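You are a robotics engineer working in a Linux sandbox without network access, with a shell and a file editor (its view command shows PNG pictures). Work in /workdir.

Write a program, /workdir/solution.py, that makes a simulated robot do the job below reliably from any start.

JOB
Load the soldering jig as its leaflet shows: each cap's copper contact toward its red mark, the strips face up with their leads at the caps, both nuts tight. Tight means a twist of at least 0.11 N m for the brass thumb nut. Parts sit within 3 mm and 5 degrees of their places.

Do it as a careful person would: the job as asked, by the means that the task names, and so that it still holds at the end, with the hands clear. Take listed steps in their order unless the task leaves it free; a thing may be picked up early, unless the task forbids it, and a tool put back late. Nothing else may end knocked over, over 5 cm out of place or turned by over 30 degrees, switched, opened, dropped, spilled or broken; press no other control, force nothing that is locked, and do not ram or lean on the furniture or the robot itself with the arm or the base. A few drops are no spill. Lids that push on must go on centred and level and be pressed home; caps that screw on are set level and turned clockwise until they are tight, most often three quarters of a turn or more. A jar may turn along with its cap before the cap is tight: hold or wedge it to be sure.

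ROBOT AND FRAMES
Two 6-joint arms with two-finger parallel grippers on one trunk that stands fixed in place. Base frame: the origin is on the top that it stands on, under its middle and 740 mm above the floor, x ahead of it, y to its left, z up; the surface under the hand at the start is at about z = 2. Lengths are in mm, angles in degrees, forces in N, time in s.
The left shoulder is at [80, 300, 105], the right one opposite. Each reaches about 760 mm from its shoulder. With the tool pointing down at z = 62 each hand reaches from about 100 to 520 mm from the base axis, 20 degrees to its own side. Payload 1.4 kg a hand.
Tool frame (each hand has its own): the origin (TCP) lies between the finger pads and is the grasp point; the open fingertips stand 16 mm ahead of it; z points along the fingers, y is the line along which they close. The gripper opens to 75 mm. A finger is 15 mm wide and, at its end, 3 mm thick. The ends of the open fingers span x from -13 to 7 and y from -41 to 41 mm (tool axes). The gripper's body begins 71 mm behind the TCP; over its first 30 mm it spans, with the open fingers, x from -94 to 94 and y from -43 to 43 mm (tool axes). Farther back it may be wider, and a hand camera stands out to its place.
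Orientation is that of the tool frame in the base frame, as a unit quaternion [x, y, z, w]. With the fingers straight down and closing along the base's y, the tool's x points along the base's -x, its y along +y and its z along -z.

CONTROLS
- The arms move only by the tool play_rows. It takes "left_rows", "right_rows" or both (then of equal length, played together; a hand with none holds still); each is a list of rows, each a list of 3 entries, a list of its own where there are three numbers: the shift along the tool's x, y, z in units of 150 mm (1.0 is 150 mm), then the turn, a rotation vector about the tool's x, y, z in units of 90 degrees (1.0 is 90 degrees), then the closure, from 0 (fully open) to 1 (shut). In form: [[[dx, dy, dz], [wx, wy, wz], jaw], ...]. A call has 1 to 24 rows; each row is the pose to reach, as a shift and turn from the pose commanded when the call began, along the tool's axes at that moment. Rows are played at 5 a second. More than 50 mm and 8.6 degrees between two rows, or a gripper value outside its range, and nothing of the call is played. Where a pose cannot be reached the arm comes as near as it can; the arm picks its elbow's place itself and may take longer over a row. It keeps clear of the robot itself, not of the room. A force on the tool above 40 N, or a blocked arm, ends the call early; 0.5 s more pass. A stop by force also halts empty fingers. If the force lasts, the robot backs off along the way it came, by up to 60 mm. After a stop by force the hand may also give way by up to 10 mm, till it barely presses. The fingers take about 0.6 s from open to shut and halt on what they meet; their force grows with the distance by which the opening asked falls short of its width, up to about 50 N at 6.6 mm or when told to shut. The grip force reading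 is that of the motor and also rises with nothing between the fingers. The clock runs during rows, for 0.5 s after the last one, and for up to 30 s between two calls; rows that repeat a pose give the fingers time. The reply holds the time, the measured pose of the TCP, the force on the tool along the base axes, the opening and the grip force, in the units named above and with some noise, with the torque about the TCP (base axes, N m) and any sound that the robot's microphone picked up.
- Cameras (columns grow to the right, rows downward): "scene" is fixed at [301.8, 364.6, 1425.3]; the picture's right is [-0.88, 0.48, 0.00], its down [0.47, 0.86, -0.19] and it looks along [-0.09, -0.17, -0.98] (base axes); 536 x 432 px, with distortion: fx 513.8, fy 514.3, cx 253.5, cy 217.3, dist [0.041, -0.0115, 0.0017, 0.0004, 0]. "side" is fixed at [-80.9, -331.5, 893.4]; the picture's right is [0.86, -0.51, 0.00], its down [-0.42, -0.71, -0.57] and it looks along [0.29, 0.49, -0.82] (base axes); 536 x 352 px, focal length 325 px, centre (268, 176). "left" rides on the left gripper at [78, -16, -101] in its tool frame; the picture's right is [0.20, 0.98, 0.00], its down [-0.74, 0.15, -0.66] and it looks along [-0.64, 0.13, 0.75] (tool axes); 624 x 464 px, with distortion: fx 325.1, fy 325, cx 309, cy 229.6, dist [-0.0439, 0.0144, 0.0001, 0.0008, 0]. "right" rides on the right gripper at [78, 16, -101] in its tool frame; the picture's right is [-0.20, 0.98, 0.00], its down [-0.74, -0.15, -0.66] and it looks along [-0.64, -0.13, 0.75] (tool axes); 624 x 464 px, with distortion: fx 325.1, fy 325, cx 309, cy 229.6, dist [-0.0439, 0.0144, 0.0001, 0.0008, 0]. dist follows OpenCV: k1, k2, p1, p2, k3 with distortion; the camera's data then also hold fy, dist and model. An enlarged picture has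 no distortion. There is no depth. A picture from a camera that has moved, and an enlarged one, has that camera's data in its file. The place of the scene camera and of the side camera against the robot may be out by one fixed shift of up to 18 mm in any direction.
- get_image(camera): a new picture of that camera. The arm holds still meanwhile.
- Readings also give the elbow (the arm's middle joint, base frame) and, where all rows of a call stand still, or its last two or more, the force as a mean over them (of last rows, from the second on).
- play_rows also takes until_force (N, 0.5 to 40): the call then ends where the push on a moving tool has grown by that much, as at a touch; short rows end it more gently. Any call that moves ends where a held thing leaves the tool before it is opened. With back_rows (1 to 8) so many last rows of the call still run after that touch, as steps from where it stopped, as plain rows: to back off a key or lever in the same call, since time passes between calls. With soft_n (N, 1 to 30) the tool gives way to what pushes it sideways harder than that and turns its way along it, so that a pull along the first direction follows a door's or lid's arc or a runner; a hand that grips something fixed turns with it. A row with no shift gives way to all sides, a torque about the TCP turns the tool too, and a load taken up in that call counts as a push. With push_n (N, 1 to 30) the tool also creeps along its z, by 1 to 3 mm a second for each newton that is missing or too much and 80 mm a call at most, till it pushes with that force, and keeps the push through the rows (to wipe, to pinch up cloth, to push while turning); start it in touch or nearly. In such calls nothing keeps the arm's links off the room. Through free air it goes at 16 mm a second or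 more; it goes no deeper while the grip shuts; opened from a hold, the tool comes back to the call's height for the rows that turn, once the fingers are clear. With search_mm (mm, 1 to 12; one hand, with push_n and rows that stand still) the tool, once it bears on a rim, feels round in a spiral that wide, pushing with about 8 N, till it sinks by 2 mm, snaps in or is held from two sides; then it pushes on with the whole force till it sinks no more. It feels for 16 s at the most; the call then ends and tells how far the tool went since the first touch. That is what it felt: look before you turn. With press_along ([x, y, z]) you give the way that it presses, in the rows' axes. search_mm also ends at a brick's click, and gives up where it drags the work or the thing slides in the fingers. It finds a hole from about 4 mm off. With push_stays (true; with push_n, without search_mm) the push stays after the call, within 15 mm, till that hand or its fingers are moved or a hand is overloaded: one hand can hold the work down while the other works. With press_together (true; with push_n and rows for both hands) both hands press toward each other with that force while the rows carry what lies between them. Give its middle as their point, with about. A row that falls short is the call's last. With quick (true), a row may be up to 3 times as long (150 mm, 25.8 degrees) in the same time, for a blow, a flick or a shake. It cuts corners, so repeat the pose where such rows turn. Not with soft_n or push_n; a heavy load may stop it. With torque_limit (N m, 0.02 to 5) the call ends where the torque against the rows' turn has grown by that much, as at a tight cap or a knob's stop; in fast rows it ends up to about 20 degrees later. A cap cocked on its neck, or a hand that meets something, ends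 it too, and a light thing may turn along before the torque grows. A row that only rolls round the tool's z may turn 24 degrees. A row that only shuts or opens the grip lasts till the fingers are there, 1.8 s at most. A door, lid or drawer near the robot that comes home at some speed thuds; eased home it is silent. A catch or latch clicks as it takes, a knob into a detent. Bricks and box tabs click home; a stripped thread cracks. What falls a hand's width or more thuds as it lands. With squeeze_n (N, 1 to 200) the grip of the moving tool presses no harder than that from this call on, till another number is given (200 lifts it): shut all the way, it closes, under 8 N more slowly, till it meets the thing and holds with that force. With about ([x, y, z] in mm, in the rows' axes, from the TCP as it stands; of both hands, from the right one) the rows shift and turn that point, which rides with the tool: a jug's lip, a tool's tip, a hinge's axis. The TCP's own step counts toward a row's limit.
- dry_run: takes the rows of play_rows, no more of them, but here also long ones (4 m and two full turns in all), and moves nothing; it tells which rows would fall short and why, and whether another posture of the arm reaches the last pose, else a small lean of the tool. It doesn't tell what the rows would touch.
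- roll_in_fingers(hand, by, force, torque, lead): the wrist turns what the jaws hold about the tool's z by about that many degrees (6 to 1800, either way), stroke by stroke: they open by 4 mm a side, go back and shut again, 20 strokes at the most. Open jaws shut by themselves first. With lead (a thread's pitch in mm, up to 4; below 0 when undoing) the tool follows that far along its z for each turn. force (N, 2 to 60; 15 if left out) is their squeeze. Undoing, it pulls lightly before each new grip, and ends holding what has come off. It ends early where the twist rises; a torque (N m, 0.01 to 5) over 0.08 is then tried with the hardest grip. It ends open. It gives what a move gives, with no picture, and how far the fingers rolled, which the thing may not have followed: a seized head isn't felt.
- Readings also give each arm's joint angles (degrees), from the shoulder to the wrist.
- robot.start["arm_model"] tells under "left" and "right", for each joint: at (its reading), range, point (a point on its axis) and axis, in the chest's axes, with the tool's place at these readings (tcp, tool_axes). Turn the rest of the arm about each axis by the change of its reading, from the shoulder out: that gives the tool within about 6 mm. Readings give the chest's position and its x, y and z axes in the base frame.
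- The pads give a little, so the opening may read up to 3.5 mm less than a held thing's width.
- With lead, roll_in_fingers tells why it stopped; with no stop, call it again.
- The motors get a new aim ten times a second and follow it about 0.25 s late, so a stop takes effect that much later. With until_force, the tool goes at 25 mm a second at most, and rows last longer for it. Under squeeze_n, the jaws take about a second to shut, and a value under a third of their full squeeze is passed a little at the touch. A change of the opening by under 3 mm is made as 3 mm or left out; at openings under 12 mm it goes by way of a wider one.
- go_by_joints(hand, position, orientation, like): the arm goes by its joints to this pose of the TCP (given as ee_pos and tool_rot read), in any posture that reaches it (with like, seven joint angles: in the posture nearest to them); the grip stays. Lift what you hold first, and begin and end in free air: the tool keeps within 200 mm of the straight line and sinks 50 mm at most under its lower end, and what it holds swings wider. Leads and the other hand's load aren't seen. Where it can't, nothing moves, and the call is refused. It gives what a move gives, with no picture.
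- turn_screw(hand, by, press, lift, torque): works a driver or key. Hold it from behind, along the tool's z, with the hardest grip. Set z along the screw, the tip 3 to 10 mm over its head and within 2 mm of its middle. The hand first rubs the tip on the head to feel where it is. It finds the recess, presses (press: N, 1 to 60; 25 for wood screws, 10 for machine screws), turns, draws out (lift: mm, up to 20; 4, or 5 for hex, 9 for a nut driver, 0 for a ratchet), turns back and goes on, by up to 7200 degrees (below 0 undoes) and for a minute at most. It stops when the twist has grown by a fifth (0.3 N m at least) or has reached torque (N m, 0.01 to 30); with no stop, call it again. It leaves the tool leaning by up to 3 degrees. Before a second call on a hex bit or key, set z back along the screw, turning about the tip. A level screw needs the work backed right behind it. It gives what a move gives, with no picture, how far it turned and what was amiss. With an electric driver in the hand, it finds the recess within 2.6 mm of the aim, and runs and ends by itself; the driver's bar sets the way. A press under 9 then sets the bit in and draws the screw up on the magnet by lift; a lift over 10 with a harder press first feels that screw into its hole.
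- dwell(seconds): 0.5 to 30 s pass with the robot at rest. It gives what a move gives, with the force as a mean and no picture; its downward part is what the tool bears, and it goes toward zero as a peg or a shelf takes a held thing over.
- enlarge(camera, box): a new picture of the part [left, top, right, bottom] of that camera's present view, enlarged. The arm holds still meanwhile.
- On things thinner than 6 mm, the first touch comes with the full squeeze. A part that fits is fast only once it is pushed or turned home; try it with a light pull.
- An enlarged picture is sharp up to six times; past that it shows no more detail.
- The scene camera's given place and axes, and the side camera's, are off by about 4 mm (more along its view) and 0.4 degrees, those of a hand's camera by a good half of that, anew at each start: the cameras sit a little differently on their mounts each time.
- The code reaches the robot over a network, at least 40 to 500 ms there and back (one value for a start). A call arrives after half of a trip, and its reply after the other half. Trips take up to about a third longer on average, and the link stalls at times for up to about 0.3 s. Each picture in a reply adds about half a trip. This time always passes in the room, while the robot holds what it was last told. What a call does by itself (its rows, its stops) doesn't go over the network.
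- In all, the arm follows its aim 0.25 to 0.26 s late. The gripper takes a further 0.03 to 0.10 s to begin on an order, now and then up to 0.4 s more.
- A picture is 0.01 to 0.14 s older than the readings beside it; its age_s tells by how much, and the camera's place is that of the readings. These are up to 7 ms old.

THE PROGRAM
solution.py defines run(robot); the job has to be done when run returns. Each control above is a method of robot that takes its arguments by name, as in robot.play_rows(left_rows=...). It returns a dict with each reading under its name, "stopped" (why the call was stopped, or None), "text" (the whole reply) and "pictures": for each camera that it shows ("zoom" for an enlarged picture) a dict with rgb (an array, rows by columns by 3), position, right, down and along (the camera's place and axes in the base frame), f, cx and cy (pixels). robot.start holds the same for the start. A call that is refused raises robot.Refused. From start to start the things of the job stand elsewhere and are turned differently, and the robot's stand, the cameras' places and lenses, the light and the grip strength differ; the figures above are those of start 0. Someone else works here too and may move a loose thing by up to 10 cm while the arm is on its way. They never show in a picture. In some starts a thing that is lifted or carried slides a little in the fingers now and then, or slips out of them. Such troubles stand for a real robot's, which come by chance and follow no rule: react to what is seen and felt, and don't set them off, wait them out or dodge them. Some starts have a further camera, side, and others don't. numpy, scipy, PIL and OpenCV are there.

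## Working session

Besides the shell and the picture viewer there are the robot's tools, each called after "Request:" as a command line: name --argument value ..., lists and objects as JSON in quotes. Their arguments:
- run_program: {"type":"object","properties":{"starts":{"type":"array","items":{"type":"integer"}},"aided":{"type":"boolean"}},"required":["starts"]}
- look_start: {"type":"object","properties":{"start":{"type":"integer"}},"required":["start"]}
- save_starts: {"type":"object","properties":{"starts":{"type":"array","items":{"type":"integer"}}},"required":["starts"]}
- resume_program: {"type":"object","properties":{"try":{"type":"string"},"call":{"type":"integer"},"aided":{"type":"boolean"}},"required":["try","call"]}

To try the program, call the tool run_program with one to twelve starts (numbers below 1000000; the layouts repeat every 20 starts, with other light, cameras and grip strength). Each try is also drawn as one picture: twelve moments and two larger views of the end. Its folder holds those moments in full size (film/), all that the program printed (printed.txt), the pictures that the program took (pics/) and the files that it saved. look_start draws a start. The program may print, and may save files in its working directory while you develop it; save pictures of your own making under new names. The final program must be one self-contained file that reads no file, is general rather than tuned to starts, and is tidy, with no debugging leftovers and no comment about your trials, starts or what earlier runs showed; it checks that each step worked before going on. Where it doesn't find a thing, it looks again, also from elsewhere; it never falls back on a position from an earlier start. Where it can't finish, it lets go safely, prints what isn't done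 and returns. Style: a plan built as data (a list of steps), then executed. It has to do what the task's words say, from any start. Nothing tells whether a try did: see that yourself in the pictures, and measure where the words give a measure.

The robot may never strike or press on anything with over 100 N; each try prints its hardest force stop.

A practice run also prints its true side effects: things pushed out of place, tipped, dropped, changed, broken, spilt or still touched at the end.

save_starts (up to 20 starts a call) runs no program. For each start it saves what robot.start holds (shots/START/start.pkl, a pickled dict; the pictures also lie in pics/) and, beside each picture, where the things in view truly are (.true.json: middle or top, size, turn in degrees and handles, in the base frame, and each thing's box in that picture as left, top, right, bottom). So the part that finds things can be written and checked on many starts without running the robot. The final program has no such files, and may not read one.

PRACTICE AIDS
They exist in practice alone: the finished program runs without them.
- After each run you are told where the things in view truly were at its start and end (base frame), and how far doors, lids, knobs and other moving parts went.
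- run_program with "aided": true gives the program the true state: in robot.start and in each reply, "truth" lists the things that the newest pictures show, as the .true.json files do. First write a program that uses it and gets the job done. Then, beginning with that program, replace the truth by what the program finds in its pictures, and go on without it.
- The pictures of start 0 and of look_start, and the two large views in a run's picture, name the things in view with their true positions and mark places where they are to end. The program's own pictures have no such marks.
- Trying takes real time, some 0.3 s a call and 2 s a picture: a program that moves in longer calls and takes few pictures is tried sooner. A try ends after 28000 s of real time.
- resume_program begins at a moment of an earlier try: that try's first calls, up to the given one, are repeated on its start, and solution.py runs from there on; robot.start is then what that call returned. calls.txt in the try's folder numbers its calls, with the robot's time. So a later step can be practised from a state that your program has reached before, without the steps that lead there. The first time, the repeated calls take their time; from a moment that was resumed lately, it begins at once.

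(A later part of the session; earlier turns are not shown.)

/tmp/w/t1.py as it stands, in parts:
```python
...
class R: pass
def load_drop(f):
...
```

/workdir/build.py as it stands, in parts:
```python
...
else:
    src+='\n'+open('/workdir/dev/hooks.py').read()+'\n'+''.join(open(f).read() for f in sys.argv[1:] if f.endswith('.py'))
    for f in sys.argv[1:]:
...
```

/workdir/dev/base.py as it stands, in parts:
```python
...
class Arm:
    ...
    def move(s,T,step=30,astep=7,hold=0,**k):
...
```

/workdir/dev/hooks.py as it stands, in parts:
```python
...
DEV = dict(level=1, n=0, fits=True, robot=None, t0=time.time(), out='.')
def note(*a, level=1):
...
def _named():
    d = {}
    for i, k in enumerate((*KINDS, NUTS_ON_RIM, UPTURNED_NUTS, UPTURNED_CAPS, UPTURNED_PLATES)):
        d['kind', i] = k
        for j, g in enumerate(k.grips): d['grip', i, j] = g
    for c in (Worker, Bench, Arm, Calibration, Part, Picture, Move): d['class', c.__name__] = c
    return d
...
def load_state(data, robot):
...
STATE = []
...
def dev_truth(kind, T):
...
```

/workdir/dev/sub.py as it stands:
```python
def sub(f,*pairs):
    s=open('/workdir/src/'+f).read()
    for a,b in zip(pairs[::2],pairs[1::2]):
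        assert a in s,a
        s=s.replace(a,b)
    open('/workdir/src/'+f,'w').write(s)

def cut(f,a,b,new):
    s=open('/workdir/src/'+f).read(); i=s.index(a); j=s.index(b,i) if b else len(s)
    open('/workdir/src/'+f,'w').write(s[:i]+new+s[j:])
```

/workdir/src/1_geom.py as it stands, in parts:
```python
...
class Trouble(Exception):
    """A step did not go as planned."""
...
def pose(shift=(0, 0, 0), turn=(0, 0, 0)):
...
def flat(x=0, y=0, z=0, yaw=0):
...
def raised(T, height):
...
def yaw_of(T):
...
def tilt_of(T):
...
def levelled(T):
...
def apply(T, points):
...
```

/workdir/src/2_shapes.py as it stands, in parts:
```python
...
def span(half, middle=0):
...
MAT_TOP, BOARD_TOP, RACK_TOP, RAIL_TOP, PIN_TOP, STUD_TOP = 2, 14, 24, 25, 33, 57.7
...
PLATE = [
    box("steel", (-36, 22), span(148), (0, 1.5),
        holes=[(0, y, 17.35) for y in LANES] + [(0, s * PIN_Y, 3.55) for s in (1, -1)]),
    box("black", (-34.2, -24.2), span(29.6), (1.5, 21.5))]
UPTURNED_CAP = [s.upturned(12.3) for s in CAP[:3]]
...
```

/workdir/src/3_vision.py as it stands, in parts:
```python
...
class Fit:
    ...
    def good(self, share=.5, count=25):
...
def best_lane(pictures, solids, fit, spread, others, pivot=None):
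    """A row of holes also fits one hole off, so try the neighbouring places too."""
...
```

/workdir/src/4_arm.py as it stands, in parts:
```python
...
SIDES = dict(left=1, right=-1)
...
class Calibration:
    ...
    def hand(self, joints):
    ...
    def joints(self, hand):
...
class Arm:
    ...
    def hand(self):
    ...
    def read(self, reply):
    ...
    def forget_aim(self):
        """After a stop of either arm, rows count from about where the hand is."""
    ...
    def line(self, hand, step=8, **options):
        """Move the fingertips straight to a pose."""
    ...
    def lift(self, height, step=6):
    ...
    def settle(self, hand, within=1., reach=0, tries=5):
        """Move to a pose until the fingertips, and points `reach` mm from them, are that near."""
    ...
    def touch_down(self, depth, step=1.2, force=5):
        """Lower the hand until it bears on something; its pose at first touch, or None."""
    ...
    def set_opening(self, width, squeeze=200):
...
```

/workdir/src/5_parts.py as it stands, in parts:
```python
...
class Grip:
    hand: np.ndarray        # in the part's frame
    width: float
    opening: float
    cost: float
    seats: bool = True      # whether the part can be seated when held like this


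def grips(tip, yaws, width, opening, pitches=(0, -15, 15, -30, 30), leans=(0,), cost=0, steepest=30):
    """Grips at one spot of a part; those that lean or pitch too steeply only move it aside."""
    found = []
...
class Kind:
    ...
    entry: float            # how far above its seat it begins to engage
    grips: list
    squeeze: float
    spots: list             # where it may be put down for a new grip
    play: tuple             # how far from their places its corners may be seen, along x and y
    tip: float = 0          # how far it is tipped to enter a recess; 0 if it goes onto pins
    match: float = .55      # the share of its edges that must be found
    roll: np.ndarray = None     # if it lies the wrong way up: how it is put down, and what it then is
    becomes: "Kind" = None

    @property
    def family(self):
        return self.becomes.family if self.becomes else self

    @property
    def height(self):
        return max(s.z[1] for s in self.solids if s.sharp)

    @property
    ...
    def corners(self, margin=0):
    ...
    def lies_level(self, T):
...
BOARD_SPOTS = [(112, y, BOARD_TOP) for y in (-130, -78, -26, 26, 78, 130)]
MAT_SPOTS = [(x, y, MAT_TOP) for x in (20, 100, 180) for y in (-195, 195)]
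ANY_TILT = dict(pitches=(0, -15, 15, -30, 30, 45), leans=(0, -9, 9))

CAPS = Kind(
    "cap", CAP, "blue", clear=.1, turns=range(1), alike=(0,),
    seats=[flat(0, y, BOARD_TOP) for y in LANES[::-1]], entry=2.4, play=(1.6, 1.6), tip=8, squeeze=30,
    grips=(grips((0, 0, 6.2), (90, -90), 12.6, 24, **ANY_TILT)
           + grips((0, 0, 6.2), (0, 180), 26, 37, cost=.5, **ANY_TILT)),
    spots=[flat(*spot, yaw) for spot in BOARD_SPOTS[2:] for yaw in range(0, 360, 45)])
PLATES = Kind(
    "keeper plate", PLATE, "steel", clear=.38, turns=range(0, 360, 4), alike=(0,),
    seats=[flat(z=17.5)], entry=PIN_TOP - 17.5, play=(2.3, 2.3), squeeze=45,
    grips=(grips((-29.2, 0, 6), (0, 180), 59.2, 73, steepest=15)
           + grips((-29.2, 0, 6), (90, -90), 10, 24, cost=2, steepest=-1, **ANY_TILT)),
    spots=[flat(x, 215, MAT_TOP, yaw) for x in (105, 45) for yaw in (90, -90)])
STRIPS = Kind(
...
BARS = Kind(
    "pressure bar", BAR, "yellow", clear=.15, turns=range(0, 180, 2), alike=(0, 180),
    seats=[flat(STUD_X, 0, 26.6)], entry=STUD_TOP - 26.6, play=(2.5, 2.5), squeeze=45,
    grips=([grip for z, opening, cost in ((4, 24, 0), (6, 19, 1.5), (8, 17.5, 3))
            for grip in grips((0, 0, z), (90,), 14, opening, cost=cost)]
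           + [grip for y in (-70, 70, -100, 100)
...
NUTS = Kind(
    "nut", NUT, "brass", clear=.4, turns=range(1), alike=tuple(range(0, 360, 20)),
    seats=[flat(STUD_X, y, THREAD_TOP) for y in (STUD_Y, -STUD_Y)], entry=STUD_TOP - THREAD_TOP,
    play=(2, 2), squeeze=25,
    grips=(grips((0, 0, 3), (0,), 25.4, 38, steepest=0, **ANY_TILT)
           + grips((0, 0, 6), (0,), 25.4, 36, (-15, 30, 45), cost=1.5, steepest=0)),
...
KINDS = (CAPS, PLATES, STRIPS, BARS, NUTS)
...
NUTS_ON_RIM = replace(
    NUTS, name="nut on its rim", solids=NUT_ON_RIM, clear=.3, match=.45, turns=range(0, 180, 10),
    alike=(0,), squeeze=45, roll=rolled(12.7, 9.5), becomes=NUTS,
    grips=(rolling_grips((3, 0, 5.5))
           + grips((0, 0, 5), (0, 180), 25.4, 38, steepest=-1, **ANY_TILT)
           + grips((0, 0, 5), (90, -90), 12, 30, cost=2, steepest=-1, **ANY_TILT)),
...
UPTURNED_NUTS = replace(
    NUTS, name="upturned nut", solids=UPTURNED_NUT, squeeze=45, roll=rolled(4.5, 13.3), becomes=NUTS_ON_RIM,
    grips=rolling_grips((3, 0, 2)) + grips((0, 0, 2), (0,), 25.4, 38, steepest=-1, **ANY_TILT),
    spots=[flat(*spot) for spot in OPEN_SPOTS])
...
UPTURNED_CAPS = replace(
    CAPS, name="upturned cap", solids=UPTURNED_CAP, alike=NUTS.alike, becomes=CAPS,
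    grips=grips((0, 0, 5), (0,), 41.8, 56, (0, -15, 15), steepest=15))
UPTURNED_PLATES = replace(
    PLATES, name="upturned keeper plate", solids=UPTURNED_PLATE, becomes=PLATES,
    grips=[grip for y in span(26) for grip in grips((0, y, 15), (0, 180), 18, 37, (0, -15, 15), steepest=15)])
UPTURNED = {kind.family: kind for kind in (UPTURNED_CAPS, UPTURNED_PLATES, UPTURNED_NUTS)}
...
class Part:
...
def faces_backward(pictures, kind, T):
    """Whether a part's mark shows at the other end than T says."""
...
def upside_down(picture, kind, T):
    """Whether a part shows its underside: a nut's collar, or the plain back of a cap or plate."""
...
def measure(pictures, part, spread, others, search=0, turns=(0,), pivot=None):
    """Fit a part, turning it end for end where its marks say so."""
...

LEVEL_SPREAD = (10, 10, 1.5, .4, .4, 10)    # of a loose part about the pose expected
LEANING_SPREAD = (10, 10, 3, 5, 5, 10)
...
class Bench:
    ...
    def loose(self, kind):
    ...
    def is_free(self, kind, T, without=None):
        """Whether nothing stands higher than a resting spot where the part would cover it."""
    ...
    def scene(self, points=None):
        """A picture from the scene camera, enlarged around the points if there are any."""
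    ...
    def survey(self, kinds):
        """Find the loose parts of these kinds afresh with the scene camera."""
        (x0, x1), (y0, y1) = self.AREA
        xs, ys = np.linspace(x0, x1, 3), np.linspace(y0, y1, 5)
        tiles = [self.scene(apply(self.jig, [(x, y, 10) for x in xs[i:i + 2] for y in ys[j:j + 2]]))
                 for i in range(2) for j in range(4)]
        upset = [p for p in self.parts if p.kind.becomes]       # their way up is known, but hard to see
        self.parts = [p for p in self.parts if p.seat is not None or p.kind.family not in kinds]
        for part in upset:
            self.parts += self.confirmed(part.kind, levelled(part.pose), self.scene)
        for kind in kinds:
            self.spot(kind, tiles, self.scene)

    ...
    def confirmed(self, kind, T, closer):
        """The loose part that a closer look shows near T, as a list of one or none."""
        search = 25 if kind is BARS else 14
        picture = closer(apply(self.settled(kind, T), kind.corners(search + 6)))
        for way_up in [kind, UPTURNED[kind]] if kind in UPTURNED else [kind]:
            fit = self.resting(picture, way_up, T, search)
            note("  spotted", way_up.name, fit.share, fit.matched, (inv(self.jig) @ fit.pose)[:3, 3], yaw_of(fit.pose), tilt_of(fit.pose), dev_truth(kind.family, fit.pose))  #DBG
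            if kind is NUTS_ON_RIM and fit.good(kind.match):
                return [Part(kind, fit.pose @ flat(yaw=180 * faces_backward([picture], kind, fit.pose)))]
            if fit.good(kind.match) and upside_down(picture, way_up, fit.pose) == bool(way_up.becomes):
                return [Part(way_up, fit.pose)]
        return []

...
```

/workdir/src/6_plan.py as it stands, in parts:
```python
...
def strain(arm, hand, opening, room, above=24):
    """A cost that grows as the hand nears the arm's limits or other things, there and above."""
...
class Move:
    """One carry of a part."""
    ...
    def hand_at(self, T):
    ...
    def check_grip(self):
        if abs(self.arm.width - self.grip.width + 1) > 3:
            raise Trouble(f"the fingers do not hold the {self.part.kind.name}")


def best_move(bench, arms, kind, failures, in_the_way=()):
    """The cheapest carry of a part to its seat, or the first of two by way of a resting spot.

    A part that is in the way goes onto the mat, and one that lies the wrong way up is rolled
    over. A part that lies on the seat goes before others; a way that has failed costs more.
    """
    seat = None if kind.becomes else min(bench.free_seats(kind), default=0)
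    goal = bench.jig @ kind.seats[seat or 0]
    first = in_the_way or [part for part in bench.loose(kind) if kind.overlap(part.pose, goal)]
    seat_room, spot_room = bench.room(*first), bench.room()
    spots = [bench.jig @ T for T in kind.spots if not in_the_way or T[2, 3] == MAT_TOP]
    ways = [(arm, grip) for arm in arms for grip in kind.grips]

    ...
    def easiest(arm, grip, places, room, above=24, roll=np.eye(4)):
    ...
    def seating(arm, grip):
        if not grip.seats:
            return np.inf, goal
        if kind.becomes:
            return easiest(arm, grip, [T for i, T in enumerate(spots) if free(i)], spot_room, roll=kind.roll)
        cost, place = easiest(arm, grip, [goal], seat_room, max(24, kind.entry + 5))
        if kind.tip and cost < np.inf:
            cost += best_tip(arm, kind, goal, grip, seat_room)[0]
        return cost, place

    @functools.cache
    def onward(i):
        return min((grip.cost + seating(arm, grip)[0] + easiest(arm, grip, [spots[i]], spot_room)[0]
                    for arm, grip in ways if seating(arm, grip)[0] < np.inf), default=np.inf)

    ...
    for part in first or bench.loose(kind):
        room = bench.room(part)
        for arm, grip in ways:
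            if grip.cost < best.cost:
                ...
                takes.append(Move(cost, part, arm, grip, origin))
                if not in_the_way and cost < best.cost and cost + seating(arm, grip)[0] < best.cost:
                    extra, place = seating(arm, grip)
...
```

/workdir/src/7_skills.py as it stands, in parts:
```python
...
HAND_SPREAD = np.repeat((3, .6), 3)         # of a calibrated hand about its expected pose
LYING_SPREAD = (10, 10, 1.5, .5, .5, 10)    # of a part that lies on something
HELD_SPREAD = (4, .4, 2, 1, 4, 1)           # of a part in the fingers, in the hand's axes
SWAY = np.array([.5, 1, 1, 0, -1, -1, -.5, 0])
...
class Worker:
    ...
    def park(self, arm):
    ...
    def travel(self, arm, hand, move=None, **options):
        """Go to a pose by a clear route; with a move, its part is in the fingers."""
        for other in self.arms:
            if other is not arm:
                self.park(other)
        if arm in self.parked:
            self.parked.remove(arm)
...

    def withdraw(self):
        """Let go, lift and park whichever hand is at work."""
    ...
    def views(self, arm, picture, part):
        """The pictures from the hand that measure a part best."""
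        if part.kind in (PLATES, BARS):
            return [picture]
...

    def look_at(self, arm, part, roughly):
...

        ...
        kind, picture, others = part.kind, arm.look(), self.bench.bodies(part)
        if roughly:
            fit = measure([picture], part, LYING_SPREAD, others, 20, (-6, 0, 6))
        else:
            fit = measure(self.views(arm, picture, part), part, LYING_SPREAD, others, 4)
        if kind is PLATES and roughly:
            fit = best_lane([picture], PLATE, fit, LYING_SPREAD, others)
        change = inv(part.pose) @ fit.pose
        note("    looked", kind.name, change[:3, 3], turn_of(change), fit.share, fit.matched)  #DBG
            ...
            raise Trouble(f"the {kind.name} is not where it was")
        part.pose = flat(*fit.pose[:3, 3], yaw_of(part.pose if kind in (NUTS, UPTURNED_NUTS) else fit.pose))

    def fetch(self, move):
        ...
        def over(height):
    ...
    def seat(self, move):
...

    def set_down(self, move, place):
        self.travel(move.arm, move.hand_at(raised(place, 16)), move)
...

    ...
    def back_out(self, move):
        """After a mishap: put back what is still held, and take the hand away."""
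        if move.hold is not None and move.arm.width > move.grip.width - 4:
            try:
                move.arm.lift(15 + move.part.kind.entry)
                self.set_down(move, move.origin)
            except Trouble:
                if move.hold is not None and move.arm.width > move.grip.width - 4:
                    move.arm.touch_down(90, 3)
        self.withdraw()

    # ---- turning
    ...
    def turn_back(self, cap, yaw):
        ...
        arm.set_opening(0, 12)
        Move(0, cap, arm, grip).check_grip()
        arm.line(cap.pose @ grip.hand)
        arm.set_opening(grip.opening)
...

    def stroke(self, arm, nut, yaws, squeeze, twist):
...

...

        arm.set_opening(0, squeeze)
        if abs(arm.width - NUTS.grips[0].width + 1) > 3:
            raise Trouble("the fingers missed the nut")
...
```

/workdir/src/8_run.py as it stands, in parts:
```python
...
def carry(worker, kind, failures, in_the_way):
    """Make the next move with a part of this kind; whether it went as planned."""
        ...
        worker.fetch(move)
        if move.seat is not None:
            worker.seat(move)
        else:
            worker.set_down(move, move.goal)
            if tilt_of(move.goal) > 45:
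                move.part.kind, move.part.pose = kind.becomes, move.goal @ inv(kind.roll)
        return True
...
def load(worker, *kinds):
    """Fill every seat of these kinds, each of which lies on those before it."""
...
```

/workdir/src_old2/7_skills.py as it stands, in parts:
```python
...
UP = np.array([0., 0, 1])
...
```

```bash
cd /workdir && cat > /tmp/w/e5.py <<'E'
exec(open('dev/sub.py').read())
sub('5_parts.py',
'''    becomes: "Kind" = None
''','''    becomes: "Kind" = None
    catches: list = ()          # or the grips with which the other hand takes it over
''',
'''    spots=[flat(x, 215, MAT_TOP, yaw) for x in (105, 45) for yaw in (90, -90)])''',
'''    spots=[flat(119, 0, BOARD_TOP), *(flat(x, 215, MAT_TOP, yaw) for x in (105, 45) for yaw in (90, -90))])''',
'"steel", clear=.38','"steel", clear=.2',
'''    CAPS, name="upturned cap", solids=UPTURNED_CAP, alike=NUTS.alike, becomes=CAPS,
    grips=grips((0, 0, 5), (0,), 41.8, 56, (0, -15, 15), steepest=15))''',
'''    CAPS, name="upturned cap", solids=UPTURNED_CAP, alike=NUTS.alike, becomes=CAPS,
    grips=grips((0, 0, 5), (0,), 41.8, 56, (0, -15, 15)), catches=grips((0, 0, -4), (90, -90), 41.8, 68, (0,)))''',
'''    grips=[grip for y in span(26) for grip in grips((0, y, 15), (0, 180), 18, 37, (0, -15, 15), steepest=15)])''',
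'''    grips=[grip for y in span(26) for grip in grips((0, y, 16), (0, 180), 21, 48, (0, -15, 15))],
    catches=grips((-29.2, 0, 9), (90, -90), 10, 40, (0,)))''',
'''            if kind is NUTS_ON_RIM and fit.good(kind.match):
                return [Part(kind, fit.pose @ flat(yaw=180 * faces_backward([picture], kind, fit.pose)))]
            if fit.good(kind.match) and upside_down(picture, way_up, fit.pose) == bool(way_up.becomes):
                return [Part(way_up, fit.pose)]
''','''            if fit.good(kind.match) and (kind.becomes or upside_down(picture, way_up, fit.pose) != (way_up is kind)):
                backward = kind is NUTS_ON_RIM and faces_backward([picture], kind, fit.pose)
                return [Part(way_up, fit.pose @ flat(yaw=180 * backward))]
''',
'''        upset = [p for p in self.parts if p.kind.becomes]       # their way up is known, but hard to see
''','''        upset = [p for p in self.loose(NUTS) if p.kind.becomes]     # their way up is known, but hard to see
''',
'''        for kind in kinds:
            self.spot(kind, tiles, self.scene)''','''        for kind in sorted(kinds, key=lambda kind: -kind.reach):    # small parts may lie on large ones
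            self.spot(kind, tiles, self.scene)''',
'squeeze=45,\n    grips=([grip for z,','squeeze=45, match=.45,\n    grips=([grip for z,')

sub('6_plan.py',
'''        if kind.becomes:
            return easiest(arm, grip, [T''','''        if kind.catches:
            return best_handover(bench, arms, arm, kind, grip)[:2]
        if kind.becomes:
            return easiest(arm, grip, [T''',
'''        room = bench.room(part)
        for arm, grip in ways:''','''        room, direct = bench.room(part), not in_the_way and (kind.becomes or kind.lies_level(part.pose))
        for arm, grip in ways:''',
'if not in_the_way and cost < best.cost and','if direct and cost < best.cost and',
'''    A part that is in the way goes onto the mat, and one that lies the wrong way up is rolled
    over. A part that lies on the seat goes before others; a way that has failed costs more.''',
'''    A part that is in the way goes onto the mat, one that leans is first laid level, and one that
    lies the wrong way up is turned over. A part that lies on the seat goes before others; a way
    that has failed costs more.''',
'''def best_move(''','''def best_handover(bench, arms, giver, kind, grip):
    """The cost and the pose in the air at which an upturned part changes hands, and the second carry."""
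    receiver, room, ways = next(arm for arm in arms if arm is not giver), bench.room(), []
    meetings = [pose((x, 0, 250), (-90 * SIDES[giver.side], 0, 0)) @ flat(yaw=spin)
                for x in (260, 330) for spin in range(0, 360, 30)]
    spots = [bench.jig @ T for T in kind.spots if bench.is_free(kind.becomes, bench.jig @ T)]
    for catch in kind.catches:
        taking = pose(kind.height * UP, (0, 180, 0)) @ catch.hand
        costs = [strain(giver, T @ grip.hand, grip.opening, room) + strain(receiver, T @ taking, catch.opening, room)
                 for T in meetings]
        meeting = meetings[np.argmin(costs)]
        for spot in (raised(T, max(0, 2 - catch.hand[2, 3])) for T in spots):
            ways.append((min(costs) + strain(receiver, spot @ catch.hand, catch.opening, room), meeting,
                         Move(0, None, receiver, catch, meeting @ taking @ inv(catch.hand), spot)))
    return min(ways, key=lambda way: way[0], default=(np.inf, None, None))


def best_move(''')

sub('7_skills.py',
'''LYING_SPREAD = (10, 10, 1.5, .5, .5, 10)    # of a part that lies on something
''','',
'''        """Go to a pose by a clear route; with a move, its part is in the fingers."""
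        for other in self.arms:
            if other is not arm:
                self.park(other)
        if arm in self.parked:''','''        """Park the other arm and go to a pose."""
        self.park(next(other for other in self.arms if other is not arm))
        self.go(arm, hand, move, **options)

    def go(self, arm, hand, move=None, **options):
        """Go to a pose by a clear route; with a move, its part is in the fingers."""
        if arm in self.parked:''',
'if part.kind in (PLATES, BARS):','if part.kind.family in (PLATES, BARS):',
'''        if roughly:
            fit = measure([picture], part, LYING_SPREAD, others, 20, (-6, 0, 6))
        else:
            fit = measure(self.views(arm, picture, part), part, LYING_SPREAD, others, 4)
        if kind is PLATES and roughly:
            fit = best_lane([picture], PLATE, fit, LYING_SPREAD, others)
''','''        spread = LEVEL_SPREAD if kind.lies_level(part.pose) else LEANING_SPREAD
        if roughly:
            fit = measure([picture], part, spread, others, 20, (-6, 0, 6))
        else:
            fit = measure(self.views(arm, picture, part), part, spread, others, 4)
        if kind.family is PLATES and roughly:
            fit = best_lane([picture], kind.solids, fit, spread, others)
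''',
'''        part.pose = flat(*fit.pose[:3, 3], yaw_of(part.pose if kind in (NUTS, UPTURNED_NUTS) else fit.pose))
''','''        if kind.alike == ANY_YAW:
            fit.pose = fit.pose @ flat(yaw=-yaw_of(change))
        part.pose = levelled(fit.pose) if spread is LEVEL_SPREAD else fit.pose
''',
'''    def set_down(self''','''    def hand_over(self, move):
        """Hold an upturned part out sideways for the other hand, which takes it from the far side."""
        giver, part = move.arm, move.part
        _, meeting, onward = best_handover(self.bench, self.arms, giver, part.kind, move.grip)
        receiver, catch = onward.arm, onward.grip
        self.travel(giver, move.hand_at(meeting), move)
        giver.settle(move.hand_at(meeting), 2)
        move.check_grip()
        part.pose, grasp = meeting, onward.origin @ catch.hand
        receiver.set_opening(catch.opening)
        self.go(receiver, grasp @ flat(z=-60))
        receiver.settle(grasp @ flat(z=-25), 2)
        receiver.line(grasp, step=4)
        dev_look(self, "before catch", part.kind, meeting)  #DBG
        receiver.set_opening(0, part.kind.squeeze)
        note("    caught", receiver.width, (inv(grasp) @ receiver.hand)[:3, 3], receiver.force, giver.force)  #DBG
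        leaver, grip = (giver, move.grip) if catch.holds(receiver) else (receiver, catch)
        leaver.set_opening(grip.opening)
        leaver.line(leaver.hand @ flat(z=-60))
        if leaver is receiver:
            raise Trouble(f"the {receiver.side} hand missed the {part.kind.name}")
        part.kind, part.pose = part.kind.becomes, onward.origin
        move.arm, move.grip, move.hold = receiver, catch, inv(catch.hand)
        move.origin = move.goal = onward.goal

    def set_down(self''',
'''        if move.hold is not None and move.arm.width > move.grip.width - 4:
            try:
                move.arm.lift(15 + move.part.kind.entry)
                self.set_down(move, move.origin)
            except Trouble:
                if move.hold is not None and move.arm.width > move.grip.width - 4:
                    move.arm.touch_down(90, 3)
        self.withdraw()
''','''        if move.hold is not None and move.arm.width > 2:
            try:
                move.arm.lift(15 + move.part.kind.entry)
                self.set_down(move, move.origin)
            except Trouble:
                if move.hold is not None and move.arm.width > 2:
                    move.arm.touch_down(90, 3)
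        if move.hold is not None:
            self.bench.parts.remove(move.part)
        self.withdraw()
''',
'''        Move(0, cap, arm, grip).check_grip()
''','''        if not grip.holds(arm):
            raise Trouble("the fingers missed the cap")
''','if abs(arm.width - NUTS.grips[0].width + 1) > 3:','if not NUTS.grips[0].holds(arm):')
sub('6_plan.py','if abs(self.arm.width - self.grip.width + 1) > 3:','if not self.grip.holds(self.arm):')
sub('5_parts.py','''can be seated when held like this
''','''can be seated when held like this

    def holds(self, arm):
        return abs(arm.width + 1 - self.width) < 3
''','alike=tuple(range(0, 360, 20))','alike=ANY_YAW','alike=NUTS.alike','alike=ANY_YAW',
'ANY_TILT = ','ANY_YAW = tuple(range(0, 360, 20))\nANY_TILT = ','LEVEL_SPREAD = (10, 10, 1.5, .4, .4, 10)','LEVEL_SPREAD = (10, 10, 1.5, .5, .5, 10)')
sub('8_run.py','''        if move.seat is not None:
            worker.seat(move)
        else:
''','''        if move.seat is not None:
            worker.seat(move)
        else:
            if kind.catches and tilt_of(move.goal) > 45:
                worker.hand_over(move)
''')
E
python3 /tmp/w/e5.py; cat >> dev/hooks.py <<'E'
def dev_look(w, tag, kind, T):
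    w.bench.scene(apply(T, kind.corners(90)))
    note('    ', tag, T[:3, 3] - DEV.get('aided', 0), dev_truth(kind, T))
E
python3 - <<'E'
s=open('/workdir/dev/hooks.py').read()
s=s.replace("        for j, g in enumerate(k.grips): d['grip', i, j] = g","        for j, g in enumerate((*k.grips, *k.catches)): d['grip', i, j] = g")
open('/workdir/dev/hooks.py','w').write(s)
E
cat > /tmp/w/a.py <<'E'
exec(open('/tmp/w/t1.py').read().split("if __name__")[0])
for n in ('40','41','43','44','47','50'):
    d,b=load_drop(f'runs/037_start{n}/drop_0.pkl'); w=load_state(d['state'],R()); b=w.bench
    for kind in (UPTURNED_CAPS,UPTURNED_PLATES):
      for arm in w.arms:
        t0=time.time(); r=[best_handover(b,w.arms,arm,kind,g) for g in kind.grips]
        c,m,o=r[0]
        print(n,kind.name,arm.side,np.array([x[0] for x in r]), arm.calibration.joints(m@kind.grips[0].hand).round(), o.arm.calibration.joints(o.origin@o.grip.hand).round(), (inv(b.jig)@o.goal)[:3,3].round(), round(time.time()-t0,1))
E
OPENBLAS_NUM_THREADS=1 python3 /tmp/w/a.py
```

```text
40 upturned cap left [3.8 3.8 3.8] [-40. -31. 153. -35. -49.  91.] [ 31. -20. 137. -26.  59.   0.] [112. -26.  20.] 0.9
40 upturned cap right [1.4 1.4 1.4] [ 22.  -8. 139. -39.  68.  90.] [-36. -21. 137. -29. -53.   1.] [112. 130.  20.] 1.3
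40 upturned keeper plate left [inf inf inf inf inf inf inf inf inf inf inf inf] [-37. -30. 159. -42. -52.  91.] [ 34. -27. 141. -23.  56.   0.] [119.  -0.  14.] 1.6
40 upturned keeper plate right [0.08 0.08 0.08 0.08 1.84 0.08 0.08 0.08 0.08 0.08 1.27 0.08] [ 21. -17. 135. -27.  68.   1.] [-30. -11. 134. -38. -59. -90.] [119.  -0.  14.] 1.6
41 upturned cap left [1.4 1.4 1.4] [-38. -34. 154. -33. -50.  89.] [ 37. -25. 139. -29.  52.   0.] [112. -26.  20.] 1.1
41 upturned cap right [1.4 1.4 1.4] [ 27. -13. 143. -45.  62.  91.] [-35. -23. 139. -29. -53.  -1.] [112. 130.  20.] 1.3
41 upturned keeper plate left [0.08 0.08 0.08 0.08 0.18 0.08 0.08 0.08 0.08 0.08 0.22 0.08] [-35. -33. 160. -40. -53.  89.] [ 41. -31. 143. -26.  48.   0.] [119.   0.  14.] 1.6
41 upturned keeper plate right [0.09 0.09 0.09 0.09 0.12 0.09 0.09 0.09 0.09 0.09 0.09 0.09] [ 27. -23. 139. -30.  62.   0.] [-30. -13. 136. -37. -59. -92.] [119.   0.  14.] 1.7
43 upturned cap left [inf inf inf] [-37. -30. 153. -34. -52.  88.] [ 31. -24. 139. -29.  61.   5.] [112. -26.  20.] 0.8
43 upturned cap right [1.4 1.4 1.4] [ 22. -11. 142. -45.  70.  96.] [-35. -20. 137. -27. -55.  -2.] [112. 130.  20.] 1.4
43 upturned keeper plate left [inf inf inf inf inf inf inf inf inf inf inf inf] [-35. -28. 159. -41. -55.  88.] [ 34. -31. 142. -25.  58.   5.] [119.   0.  14.] 1.7
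43 upturned keeper plate right [0.08 0.08 0.08 0.08 1.72 0.08 0.08 0.08 0.08 0.08 1.72 0.08] [ 21. -21. 138. -30.  71.   5.] [-29. -10. 133. -35. -61. -93.] [119.   0.  14.] 1.7
44 upturned cap left [3.24 3.24 3.24] [-42. -37. 155. -32. -49.  92.] [ 35. -25. 140. -27.  54.   3.] [112. -26.  20.] 0.8
44 upturned cap right [1.4 1.4 1.4] [ 25. -13. 144. -42.  63.  93.] [-38. -25. 140. -28. -53.   1.] [112. 130.  20.] 1.3
44 upturned keeper plate left [inf inf inf inf inf inf inf inf inf inf inf inf] [-39. -36. 161. -38. -52.  92.] [ 38. -32. 144. -23.  50.   3.] [119.   0.  14.] 1.5
44 upturned keeper plate right [0.08 0.08 0.08 0.08 0.59 0.08 0.08 0.08 0.08 0.08 0.18 0.08] [ 25. -23. 140. -28.  64.   3.] [-31. -15. 138. -37. -60. -89.] [119.   0.  14.] 1.6
47 upturned cap left [1.4 1.4 1.4] [-35. -29. 152. -30. -55.  84.] [ 33. -23. 138. -25.  56.   4.] [112.  26.  20.] 1.0
47 upturned cap right [1.4 1.4 1.4] [ 24. -11. 142. -42.  65.  95.] [-33. -19. 137. -25. -57.  -7.] [112. 130.  20.] 1.3
47 upturned keeper plate left [0.34 0.34 0.34 0.34 0.83 0.34 0.34 0.34 0.34 0.34 1.31 0.34] [-32. -28. 158. -37. -57.  84.] [ 37. -29. 142. -22.  53.   4.] [119.   0.  14.] 1.8
47 upturned keeper plate right [1.87 1.87 1.87 1.87 2.73 1.87 1.87 1.87 1.87 1.87 1.98 1.87] [ 24. -21. 137. -26.  66.   4.] [-28. -10. 134. -32. -61. -98.] [119.   0.  14.] 1.7
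50 upturned cap left [2.65 2.65 2.65] [-36. -37. 156. -32. -54.  88.] [ 36. -21. 138. -28.  54.   1.] [112. -26.  20.] 0.9
50 upturned cap right [1.4 1.4 1.4] [ 27. -10. 141. -42.  63.  91.] [-33. -26. 140. -27. -57.  -2.] [112. 130.  20.] 1.4
50 upturned keeper plate left [inf inf inf inf inf inf inf inf inf inf inf inf] [-33. -36. 162. -39. -57.  87.] [ 39. -28. 142. -25.  50.   1.] [119.   0.  14.] 1.5
50 upturned keeper plate right [0.08 0.08 0.08 0.08 0.48 0.08 0.08 0.08 0.08 0.08 0.15 0.08] [ 26. -20. 137. -29.  63.   1.] [-27. -14. 137. -36. -63. -93.] [119.   0.  14.] 1.7
```

```bash
cd /workdir && grep -n "catches" src/*.py | cut -c1-170 && cat > /tmp/w/e6.py <<'E'
exec(open('dev/sub.py').read())
sub('5_parts.py','''catches=grips((0, 0, -4), (90, -90), 41.8, 68, (0,)))''','''catches=grips((0, 0, -4), (90, -90), 41.8, 68, (0,)),
    spots=[flat(*spot, yaw) for spot in BOARD_SPOTS for yaw in range(0, 360, 45)])''',
'catches=grips((-29.2, 0, 9), (90, -90), 10, 40, (0,)))','catches=grips((-29.2, 0, 9), (90, -90), 10, 40))')
sub('6_plan.py','ways.append((min(costs) + strain(','ways.append((catch.cost + min(costs) + strain(')
E
python3 /tmp/w/e6.py; sed -i 's/for g in kind.grips\]/for g in kind.grips[:2]]/' /tmp/w/a.py; OPENBLAS_NUM_THREADS=1 python3 /tmp/w/a.py | grep left
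```

```text
src/5_parts.py:44:    catches: list = ()          # or the grips with which the other hand takes it over
src/5_parts.py:151:    grips=grips((0, 0, 5), (0,), 41.8, 56, (0, -15, 15)), catches=grips((0, 0, -4), (90, -90), 41.8, 68, (0,)))
src/5_parts.py:155:    catches=grips((-29.2, 0, 9), (90, -90), 10, 40, (0,)))
src/6_plan.py:120:    for catch in kind.catches:
src/6_plan.py:163:        if kind.catches:
src/8_run.py:29:            if kind.catches and tilt_of(move.goal) > 45:
40 upturned cap left [1.4 1.4] [-40. -31. 153. -35. -49.  91.] [ 31. -20. 137. -26.  59.   0.] [ 112. -130.   20.] 0.9
40 upturned keeper plate left [2.45 2.45] [-37. -30. 159. -42. -52.  91.] [ 32. -16. 155. -74.  54.  23.] [119.  -0.  14.] 0.8
41 upturned cap left [1.4 1.4] [-38. -34. 154. -33. -50.  89.] [ 37. -25. 139. -29.  52.   0.] [112. -26.  20.] 0.9
41 upturned keeper plate left [0.08 0.08] [-35. -33. 160. -40. -53.  89.] [ 41. -31. 143. -26.  48.   0.] [119.   0.  14.] 0.8
43 upturned cap left [1.4 1.4] [-37. -30. 153. -34. -52.  88.] [ 31. -24. 139. -29.  61.   5.] [ 112. -130.   20.] 0.7
43 upturned keeper plate left [6.02  inf] [-34. -34. 149. -25. -55.  28.] [ 39. -32. 158. -55.  25.  74.] [119.   0.  14.] 0.8
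44 upturned cap left [1.4 1.4] [-42. -37. 155. -32. -49.  92.] [ 35. -25. 140. -27.  54.   3.] [ 112. -130.   20.] 0.8
44 upturned keeper plate left [2.45 2.45] [-39. -36. 161. -38. -52.  92.] [ 37. -22. 158. -71.  49.  22.] [119.   0.  14.] 0.8
47 upturned cap left [1.4 1.4] [-35. -29. 152. -30. -55.  84.] [ 33. -23. 138. -25.  56.   4.] [ 112. -130.   20.] 0.9
47 upturned keeper plate left [0.34 0.34] [-32. -28. 158. -37. -57.  84.] [ 37. -29. 142. -22.  53.   4.] [119.   0.  14.] 0.9
50 upturned cap left [1.4 1.4] [-36. -37. 156. -32. -54.  88.] [ 36. -21. 138. -28.  54.   1.] [ 112. -130.   20.] 0.8
50 upturned keeper plate left [2.45 2.45] [-33. -36. 162. -39. -57.  87.] [ 38. -18. 156. -72.  49.  19.] [119.   0.  14.] 0.8
```

```bash
cd /workdir && cat > dev/messy.py <<'E'
def resumed(R):
    w = load_state(zlib.decompress(base64.b64decode(STATE[0][1])), R)
    reply = R.dwell(seconds=.5)
    for a in w.arms: a.read(reply); a.forget_aim()
    w.parked = set(); w.bench.parts = []; w.bench.scene(); w.step = 1
    return w
E
cat > dev/mkstate.py <<'E'
import pickle,sys,glob
f=sorted(glob.glob(f'/workdir/runs/037_start{sys.argv[1]}/drop_*.pkl'))[0]
open('/tmp/state_000.pkl','wb').write(pickle.load(open(f,'rb'))['state'])
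E
python3 - <<'E'
s=open('/workdir/dev/hooks.py').read()
s=s.replace("for i, k in enumerate((*KINDS, NUTS_ON_RIM, UPTURNED_NUTS, UPTURNED_CAPS, UPTURNED_PLATES))","for i, k in enumerate((*KINDS, NUTS_ON_RIM, UPTURNED_NUTS, UPTURNED_CAPS, UPTURNED_PLATES))")
open('/workdir/dev/hooks.py','w').write(s)
E
python3 dev/mkstate.py 41 && python3 build.py dev/full.py dev/messy.py /tmp/state_000.pkl; for s in 40 43 44 47 50; do tail -1 runs/037_start$s/calls.txt; done
```

```text
2282 lines
312 498.2 s enlarge
319 517.5 s get_image
313 625.6 s enlarge
315 547.9 s enlarge
239 433.3 s enlarge
```

Request:
resume_program --try "036_start41" --call 278 --aided true

```text
start 41: the program ran to its end; ended at 896 s after 233 calls; force stops 0; side effects: none; picture: runs/038_start41/film.png
truly, at the start (base frame, mm): blue switch cap middle [248.0, 337.0, 8.0], turned -152.0 degrees; short led strip middle [309.0, -264.0, 27.0], turned 180.0 degrees; blue switch cap middle [262.0, 408.0, 8.0], turned 165.0 degrees; short led strip middle [309.0, -295.0, 27.0], turned 180.0 degrees; blue switch cap middle [325.0, 324.0, 8.0], turned 164.0 degrees; short led strip middle [309.0, -326.0, 27.0], turned 180.0 degrees; blue switch cap middle [394.0, 413.0, 8.0], turned 33.0 degrees; short led strip middle [309.0, -357.0, 27.0], turned 180.0 degrees; blue switch cap middle [429.0, 287.0, 8.0], turned -92.0 degrees; short led strip middle [309.0, -388.0, 27.0], turned 180.0 degrees; keeper plate middle [365.0, 205.0, 13.0], turned 0.0 degrees; pressure bar middle [374.0, -186.0, 9.0], turned 0.0 degrees; brass thumb nut middle [451.0, -259.0, 9.0], turned -111.0 degrees; brass thumb nut middle [535.0, -280.0, 9.0], turned -147.0 degrees; scrap tray middle [315.0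, -570.0, 16.0], turned -87.0 degrees; carton of jig spares middle [580.0, 580.0, 50.0], turned -87.0 degrees
truly, at the end (base frame, mm): blue switch cap middle [255.0, -62.0, 20.0], turned 180.0 degrees; short led strip middle [309.0, -264.0, 27.0], turned 180.0 degrees; blue switch cap middle [255.0, 94.0, 20.0], turned 180.0 degrees; short led strip middle [309.0, -295.0, 27.0], turned 180.0 degrees; blue switch cap middle [255.0, -114.0, 20.0], turned 180.0 degrees; short led strip middle [309.0, -326.0, 27.0], turned 180.0 degrees; blue switch cap middle [255.0, -10.0, 20.0], turned -180.0 degrees; short led strip middle [309.0, -357.0, 27.0], turned 180.0 degrees; blue switch cap middle [255.0, 42.0, 20.0], turned -179.0 degrees; short led strip middle [309.0, -388.0, 27.0], turned 180.0 degrees; keeper plate middle [155.0, 24.0, 4.0], turned -92.0 degrees; pressure bar middle [374.0, -186.0, 9.0], turned 0.0 degrees; brass thumb nut middle [451.0, -259.0, 9.0], turned -111.0 degrees; brass thumb nut middle [535.0, -280.0, 9.0], turned -147.0 degrees; scrap tray middle [315.0, -570.0, 16.0], turned -87.0 degrees
[233  672] Traceback (most recent call last):
  File "solution.py", line 2270, in run
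    step(w, *arguments)
    ~~~~^^^^^^^^^^^^^^^
  File "solution.py", line 2053, in load
    worker.search(kind)
    ~~~~~~~~~~~~~^^^^^^
  File "solution.py", line 1722, in search
    raise Trouble(f"a {kind.name} was not found")
<run_path>.Trouble: a keeper plate was not found
```

```bash
cd /workdir && grep -v "settle\|down\|route\|learnt" runs/038_start41/notes.txt | cut -c1-190 | head -70
```

```text
[2  275] # set the caps in their pockets
[15  286]   spotted keeper plate 0.05 28 [-180.06   62.32    2.  ] -179.13 0.0 [([155.0, 24.0, 4.0], -92.0, 158, [-17.0, 24.0])]
[15  287]   spotted upturned keeper plate 0.06 27 [-158.31   58.71    1.96] -179.12 0.0 [([155.0, 24.0, 4.0], -92.0, 158, [-17.0, 24.0])]
[16  289]   spotted keeper plate 0.29 108 [335.8  461.4    2.01] 90.27 0.0 [([155.0, 24.0, 4.0], -92.0, 158, [-17.0, 24.0])]
[16  290]   spotted upturned keeper plate 0.23 80 [331.27 444.36   1.96] 93.23 0.0 [([155.0, 24.0, 4.0], -92.0, 158, [-17.0, 24.0])]
[17  293]   spotted keeper plate 0.23 80 [ 267.45 -460.53    2.03] -89.68 0.0 [([155.0, 24.0, 4.0], -92.0, 158, [-17.0, 24.0])]
[17  294]   spotted upturned keeper plate 0.24 81 [ 256.45 -438.42    1.93] -89.68 0.0 [([155.0, 24.0, 4.0], -92.0, 158, [-17.0, 24.0])]
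[18  297]   spotted pressure bar 0.72 137 [ 119.02 -176.11    1.77] 90.79 0.0 [([374.0, -186.0, 9.0], 0.0, 0, [2.0, 16.0])]
[19  299]   spotted strip 0.94 202 [  68.03 -315.78   23.85] 0.31 0.0 [([309.0, -326.0, 27.0], 180.0, 0, [24.0, 30.0])]
[20  300]   spotted strip 0.92 199 [  68.   -253.82   23.84] 0.31 0.0 [([309.0, -264.0, 27.0], 180.0, 0, [24.0, 30.0])]
[21  300]   spotted strip 0.97 205 [  67.98 -377.66   23.84] 0.32 0.0 [([309.0, -388.0, 27.0], 180.0, 0, [24.0, 30.0])]
[22  301]   spotted strip 0.96 206 [  67.96 -346.74   23.86] 0.31 0.0 [([309.0, -357.0, 27.0], 180.0, 0, [24.0, 30.0])]
[23  302]   spotted strip 0.94 202 [  67.99 -284.8    23.84] 0.31 0.0 [([309.0, -295.0, 27.0], 180.0, 0, [24.0, 30.0])]
[24  303]   inspected cap 3 [-0.1  -0.29 -0.02] 0.79 0.84
[25  304]   inspected cap 4 [-0.3   0.29 -0.  ] -5.28 0.9
[26  307]   spotted cap 0.88 146 [  0.4  104.27  17.  ] -5.08 0.55 [([255.0, 94.0, 20.0], 175.0, 0, [14.0, 27.0])]
[26  307]       plain 0.87
[27  309]   inspected cap 1 [-0.02  0.29 -0.01] -0.05 0.77
[28  310]   inspected cap 2 [ 1.05  0.17 -0.  ] -7.85 0.57
[29  317]   spotted cap 0.85 141 [ 2.49  0.54 17.84] -7.62 2.8 [([257.0, -10.0, 22.0], 172.0, 5, [14.0, 31.0])]
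[29  317]       plain 0.77
[30  321]   inspected cap 0 [-0.31  0.02 -0.01] 0.04 0.89
[31  322]   spotted nut 0.84 47 [ 280.07 -269.26    1.99] 3.9 0.0 [([535.0, -280.0, 9.0], -147.0, 0, [2.0, 15.0])]
[31  322]       collar 0.03 0.05
[32  323]   spotted nut 0.75 43 [ 195.9  -248.98    1.94] 4.96 0.0 [([451.0, -259.0, 9.0], -111.0, 0, [2.0, 15.0])]
[32  323]       collar 0.05 0.07
[32  323] move cap 2 left 0.0 [ 2.49  0.54 17.84] to [ 0.  0. 14.] 12.6 [0. 0.]
[38  331]     looked cap [ 0.64  1.1  -0.54] [-0.04 -0.04 -1.77] 0.71 85
[41  334]     looked cap [-0.27 -0.4  -1.42] [-0.14 -0.47 -0.72] 0.53 193
[44  337]     at grasp [-0.73 -0.19 -0.47] [ 0.14  0.12 -0.09] [-0.3   1.3   1.26]
[45  339]     gripped 12.2 29.1 [ 0.4  -0.12  0.41] [ 0.14  0.11 -0.18]
[49  344]     jig seen [ 1.28  0.13 -0.35] [0.16 0.08 0.19] 0.72 483
[50  345]     held [ 0.83 -0.2  -1.33] [ 0.13 -0.8  -0.1 ] 0.77 156
[54  351]     rim [-0.24 -0.31  0.75] [-0.1  -0.08  0.08] [ 1.48 -3.5   7.95]
[58  363]     entered [1.   0.01 0.  ] 8 [-0.   -0.06 -1.13] [-0.22  0.18  0.17] [-1.3   2.02  1.99] [([255.0, -10.0, 21.0], -180.0, 0, [14.0, 27.0])]
[60  365] == checkpoint 60 cap
[60  366] move cap 4 left 0.0 [  0.4  104.27  17.  ] to [  0. 104.  14.] 12.6 [0. 0.]
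[63  368]     looked cap [-0.62  1.92 -0.53] [ 0.05 -0.05 -0.55] 0.71 87
[66  371]     looked cap [ 0.41 -0.69 -1.58] [-0.06  0.19  0.64] 0.67 188
[69  374]     at grasp [0.38 0.4  0.35] [-0.17 -0.14 -0.04] [-0.33 -0.25  1.3 ]
[70  376]     gripped 12.2 26.2 [ 0.21 -0.96  0.87] [ 0.15  0.01 -0.13]
[74  381]     jig seen [ 0.83 -0.73  0.87] [0.13 0.23 0.05] 0.82 378
[75  382]     held [-0.07 -0.11  1.05] [-0.18 -0.36 -0.45] 0.73 147
[79  389]     rim [0.17 0.42 1.76] [0.11 0.02 0.06] [-0.68  0.66  7.19]
[82  398]     entered [1.   0.01 0.  ] 8 [ 0.07 -1.24 -0.77] [-0.34  0.27  0.15] [-1.43  1.73  3.42] [([255.0, 94.0, 21.0], 180.0, 0, [14.0, 27.0])]
[84  400] == checkpoint 84 cap
[87  405]   inspected cap 3 [-0.09 -0.3  -0.02] 0.78 0.84
[88  406]   inspected cap 4 [-0.25 -0.05 -0.01] -0.13 0.91
[89  406]   inspected cap 1 [ 0.    0.3  -0.01] -0.27 0.77
[90  407]   inspected cap 2 [ 0.14 -0.34 -0.01] 0.36 0.83
[91  408]   inspected cap 0 [-0.3   0.02 -0.01] 0.03 0.88
[100  415]   spotted keeper plate 0.05 25 [-180.44   62.32    2.01] -179.51 0.0 [([155.0, 24.0, 4.0], -92.0, 158, [-17.0, 24.0])]
[100  416]   spotted upturned keeper plate 0.06 27 [-157.94   58.68    2.  ] -179.26 0.0 [([155.0, 24.0, 4.0], -92.0, 158, [-17.0, 24.0])]
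[101  419]   spotted keeper plate 0.29 106 [335.8  461.41   2.02] 90.27 0.0 [([155.0, 24.0, 4.0], -92.0, 158, [-17.0, 24.0])]
[101  421]   spotted upturned keeper plate 0.25 85 [331.18 444.36   1.98] 93.26 0.0 [([155.0, 24.0, 4.0], -92.0, 158, [-17.0, 24.0])]
[102  424]   spotted keeper plate 0.27 89 [ 283.63 -460.54    2.05] -89.68 0.0 [([155.0, 24.0, 4.0], -92.0, 158, [-17.0, 24.0])]
[102  425]   spotted upturned keeper plate 0.25 79 [ 268.86 -453.47   -7.46] -89.62 25.54 [([155.0, 24.0, 4.0], -92.0, 158, [-17.0, 24.0])]
[103  428]   spotted pressure bar 0.73 138 [ 119.02 -176.1     1.81] 90.79 0.0 [([374.0, -186.0, 9.0], 0.0, 0, [2.0, 16.0])]
[104  429]   spotted strip 0.94 202 [  68.03 -315.78   23.84] 0.31 0.0 [([309.0, -326.0, 27.0], 180.0, 0, [24.0, 30.0])]
[105  430]   spotted strip 0.92 199 [  68.   -253.82   23.84] 0.31 0.0 [([309.0, -264.0, 27.0], 180.0, 0, [24.0, 30.0])]
[106  431]   spotted strip 0.97 205 [  67.98 -377.67   23.83] 0.32 0.0 [([309.0, -388.0, 27.0], 180.0, 0, [24.0, 30.0])]
[107  432]   spotted strip 0.96 205 [  67.96 -346.74   23.85] 0.31 0.0 [([309.0, -357.0, 27.0], 180.0, 0, [24.0, 30.0])]
[108  433]   spotted strip 0.93 201 [  67.99 -284.8    23.84] 0.31 0.0 [([309.0, -295.0, 27.0], 180.0, 0, [24.0, 30.0])]
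[109  434]   spotted nut 0.5 28 [ 279.57 -268.5     1.95] 1.6 0.0 [([535.0, -280.0, 9.0], -147.0, 0, [2.0, 15.0])]
[109  434]   spotted upturned nut 0.68 38 [ 280.09 -269.33    1.99] 0.53 0.0 [([535.0, -280.0, 9.0], -147.0, 0, [2.0, 15.0])]
[109  434]       collar 0.05 0.05
[110  435]   spotted nut 0.72 41 [ 195.89 -248.98    1.95] 6.47 0.0 [([451.0, -259.0, 9.0], -111.0, 0, [2.0, 15.0])]
[110  435]       collar 0.05 0.07
[111  436]   spotted nut 0.24 14 [ 253.97 -172.86   15.86] 0.32 0.0 [([451.0, -259.0, 9.0], -111.0, 0, [2.0, 15.0])]
[111  436]   spotted upturned nut 0.22 13 [ 253.59 -172.3    15.88] 0.32 0.0 [([451.0, -259.0, 9.0], -111.0, 0, [2.0, 15.0])]
```

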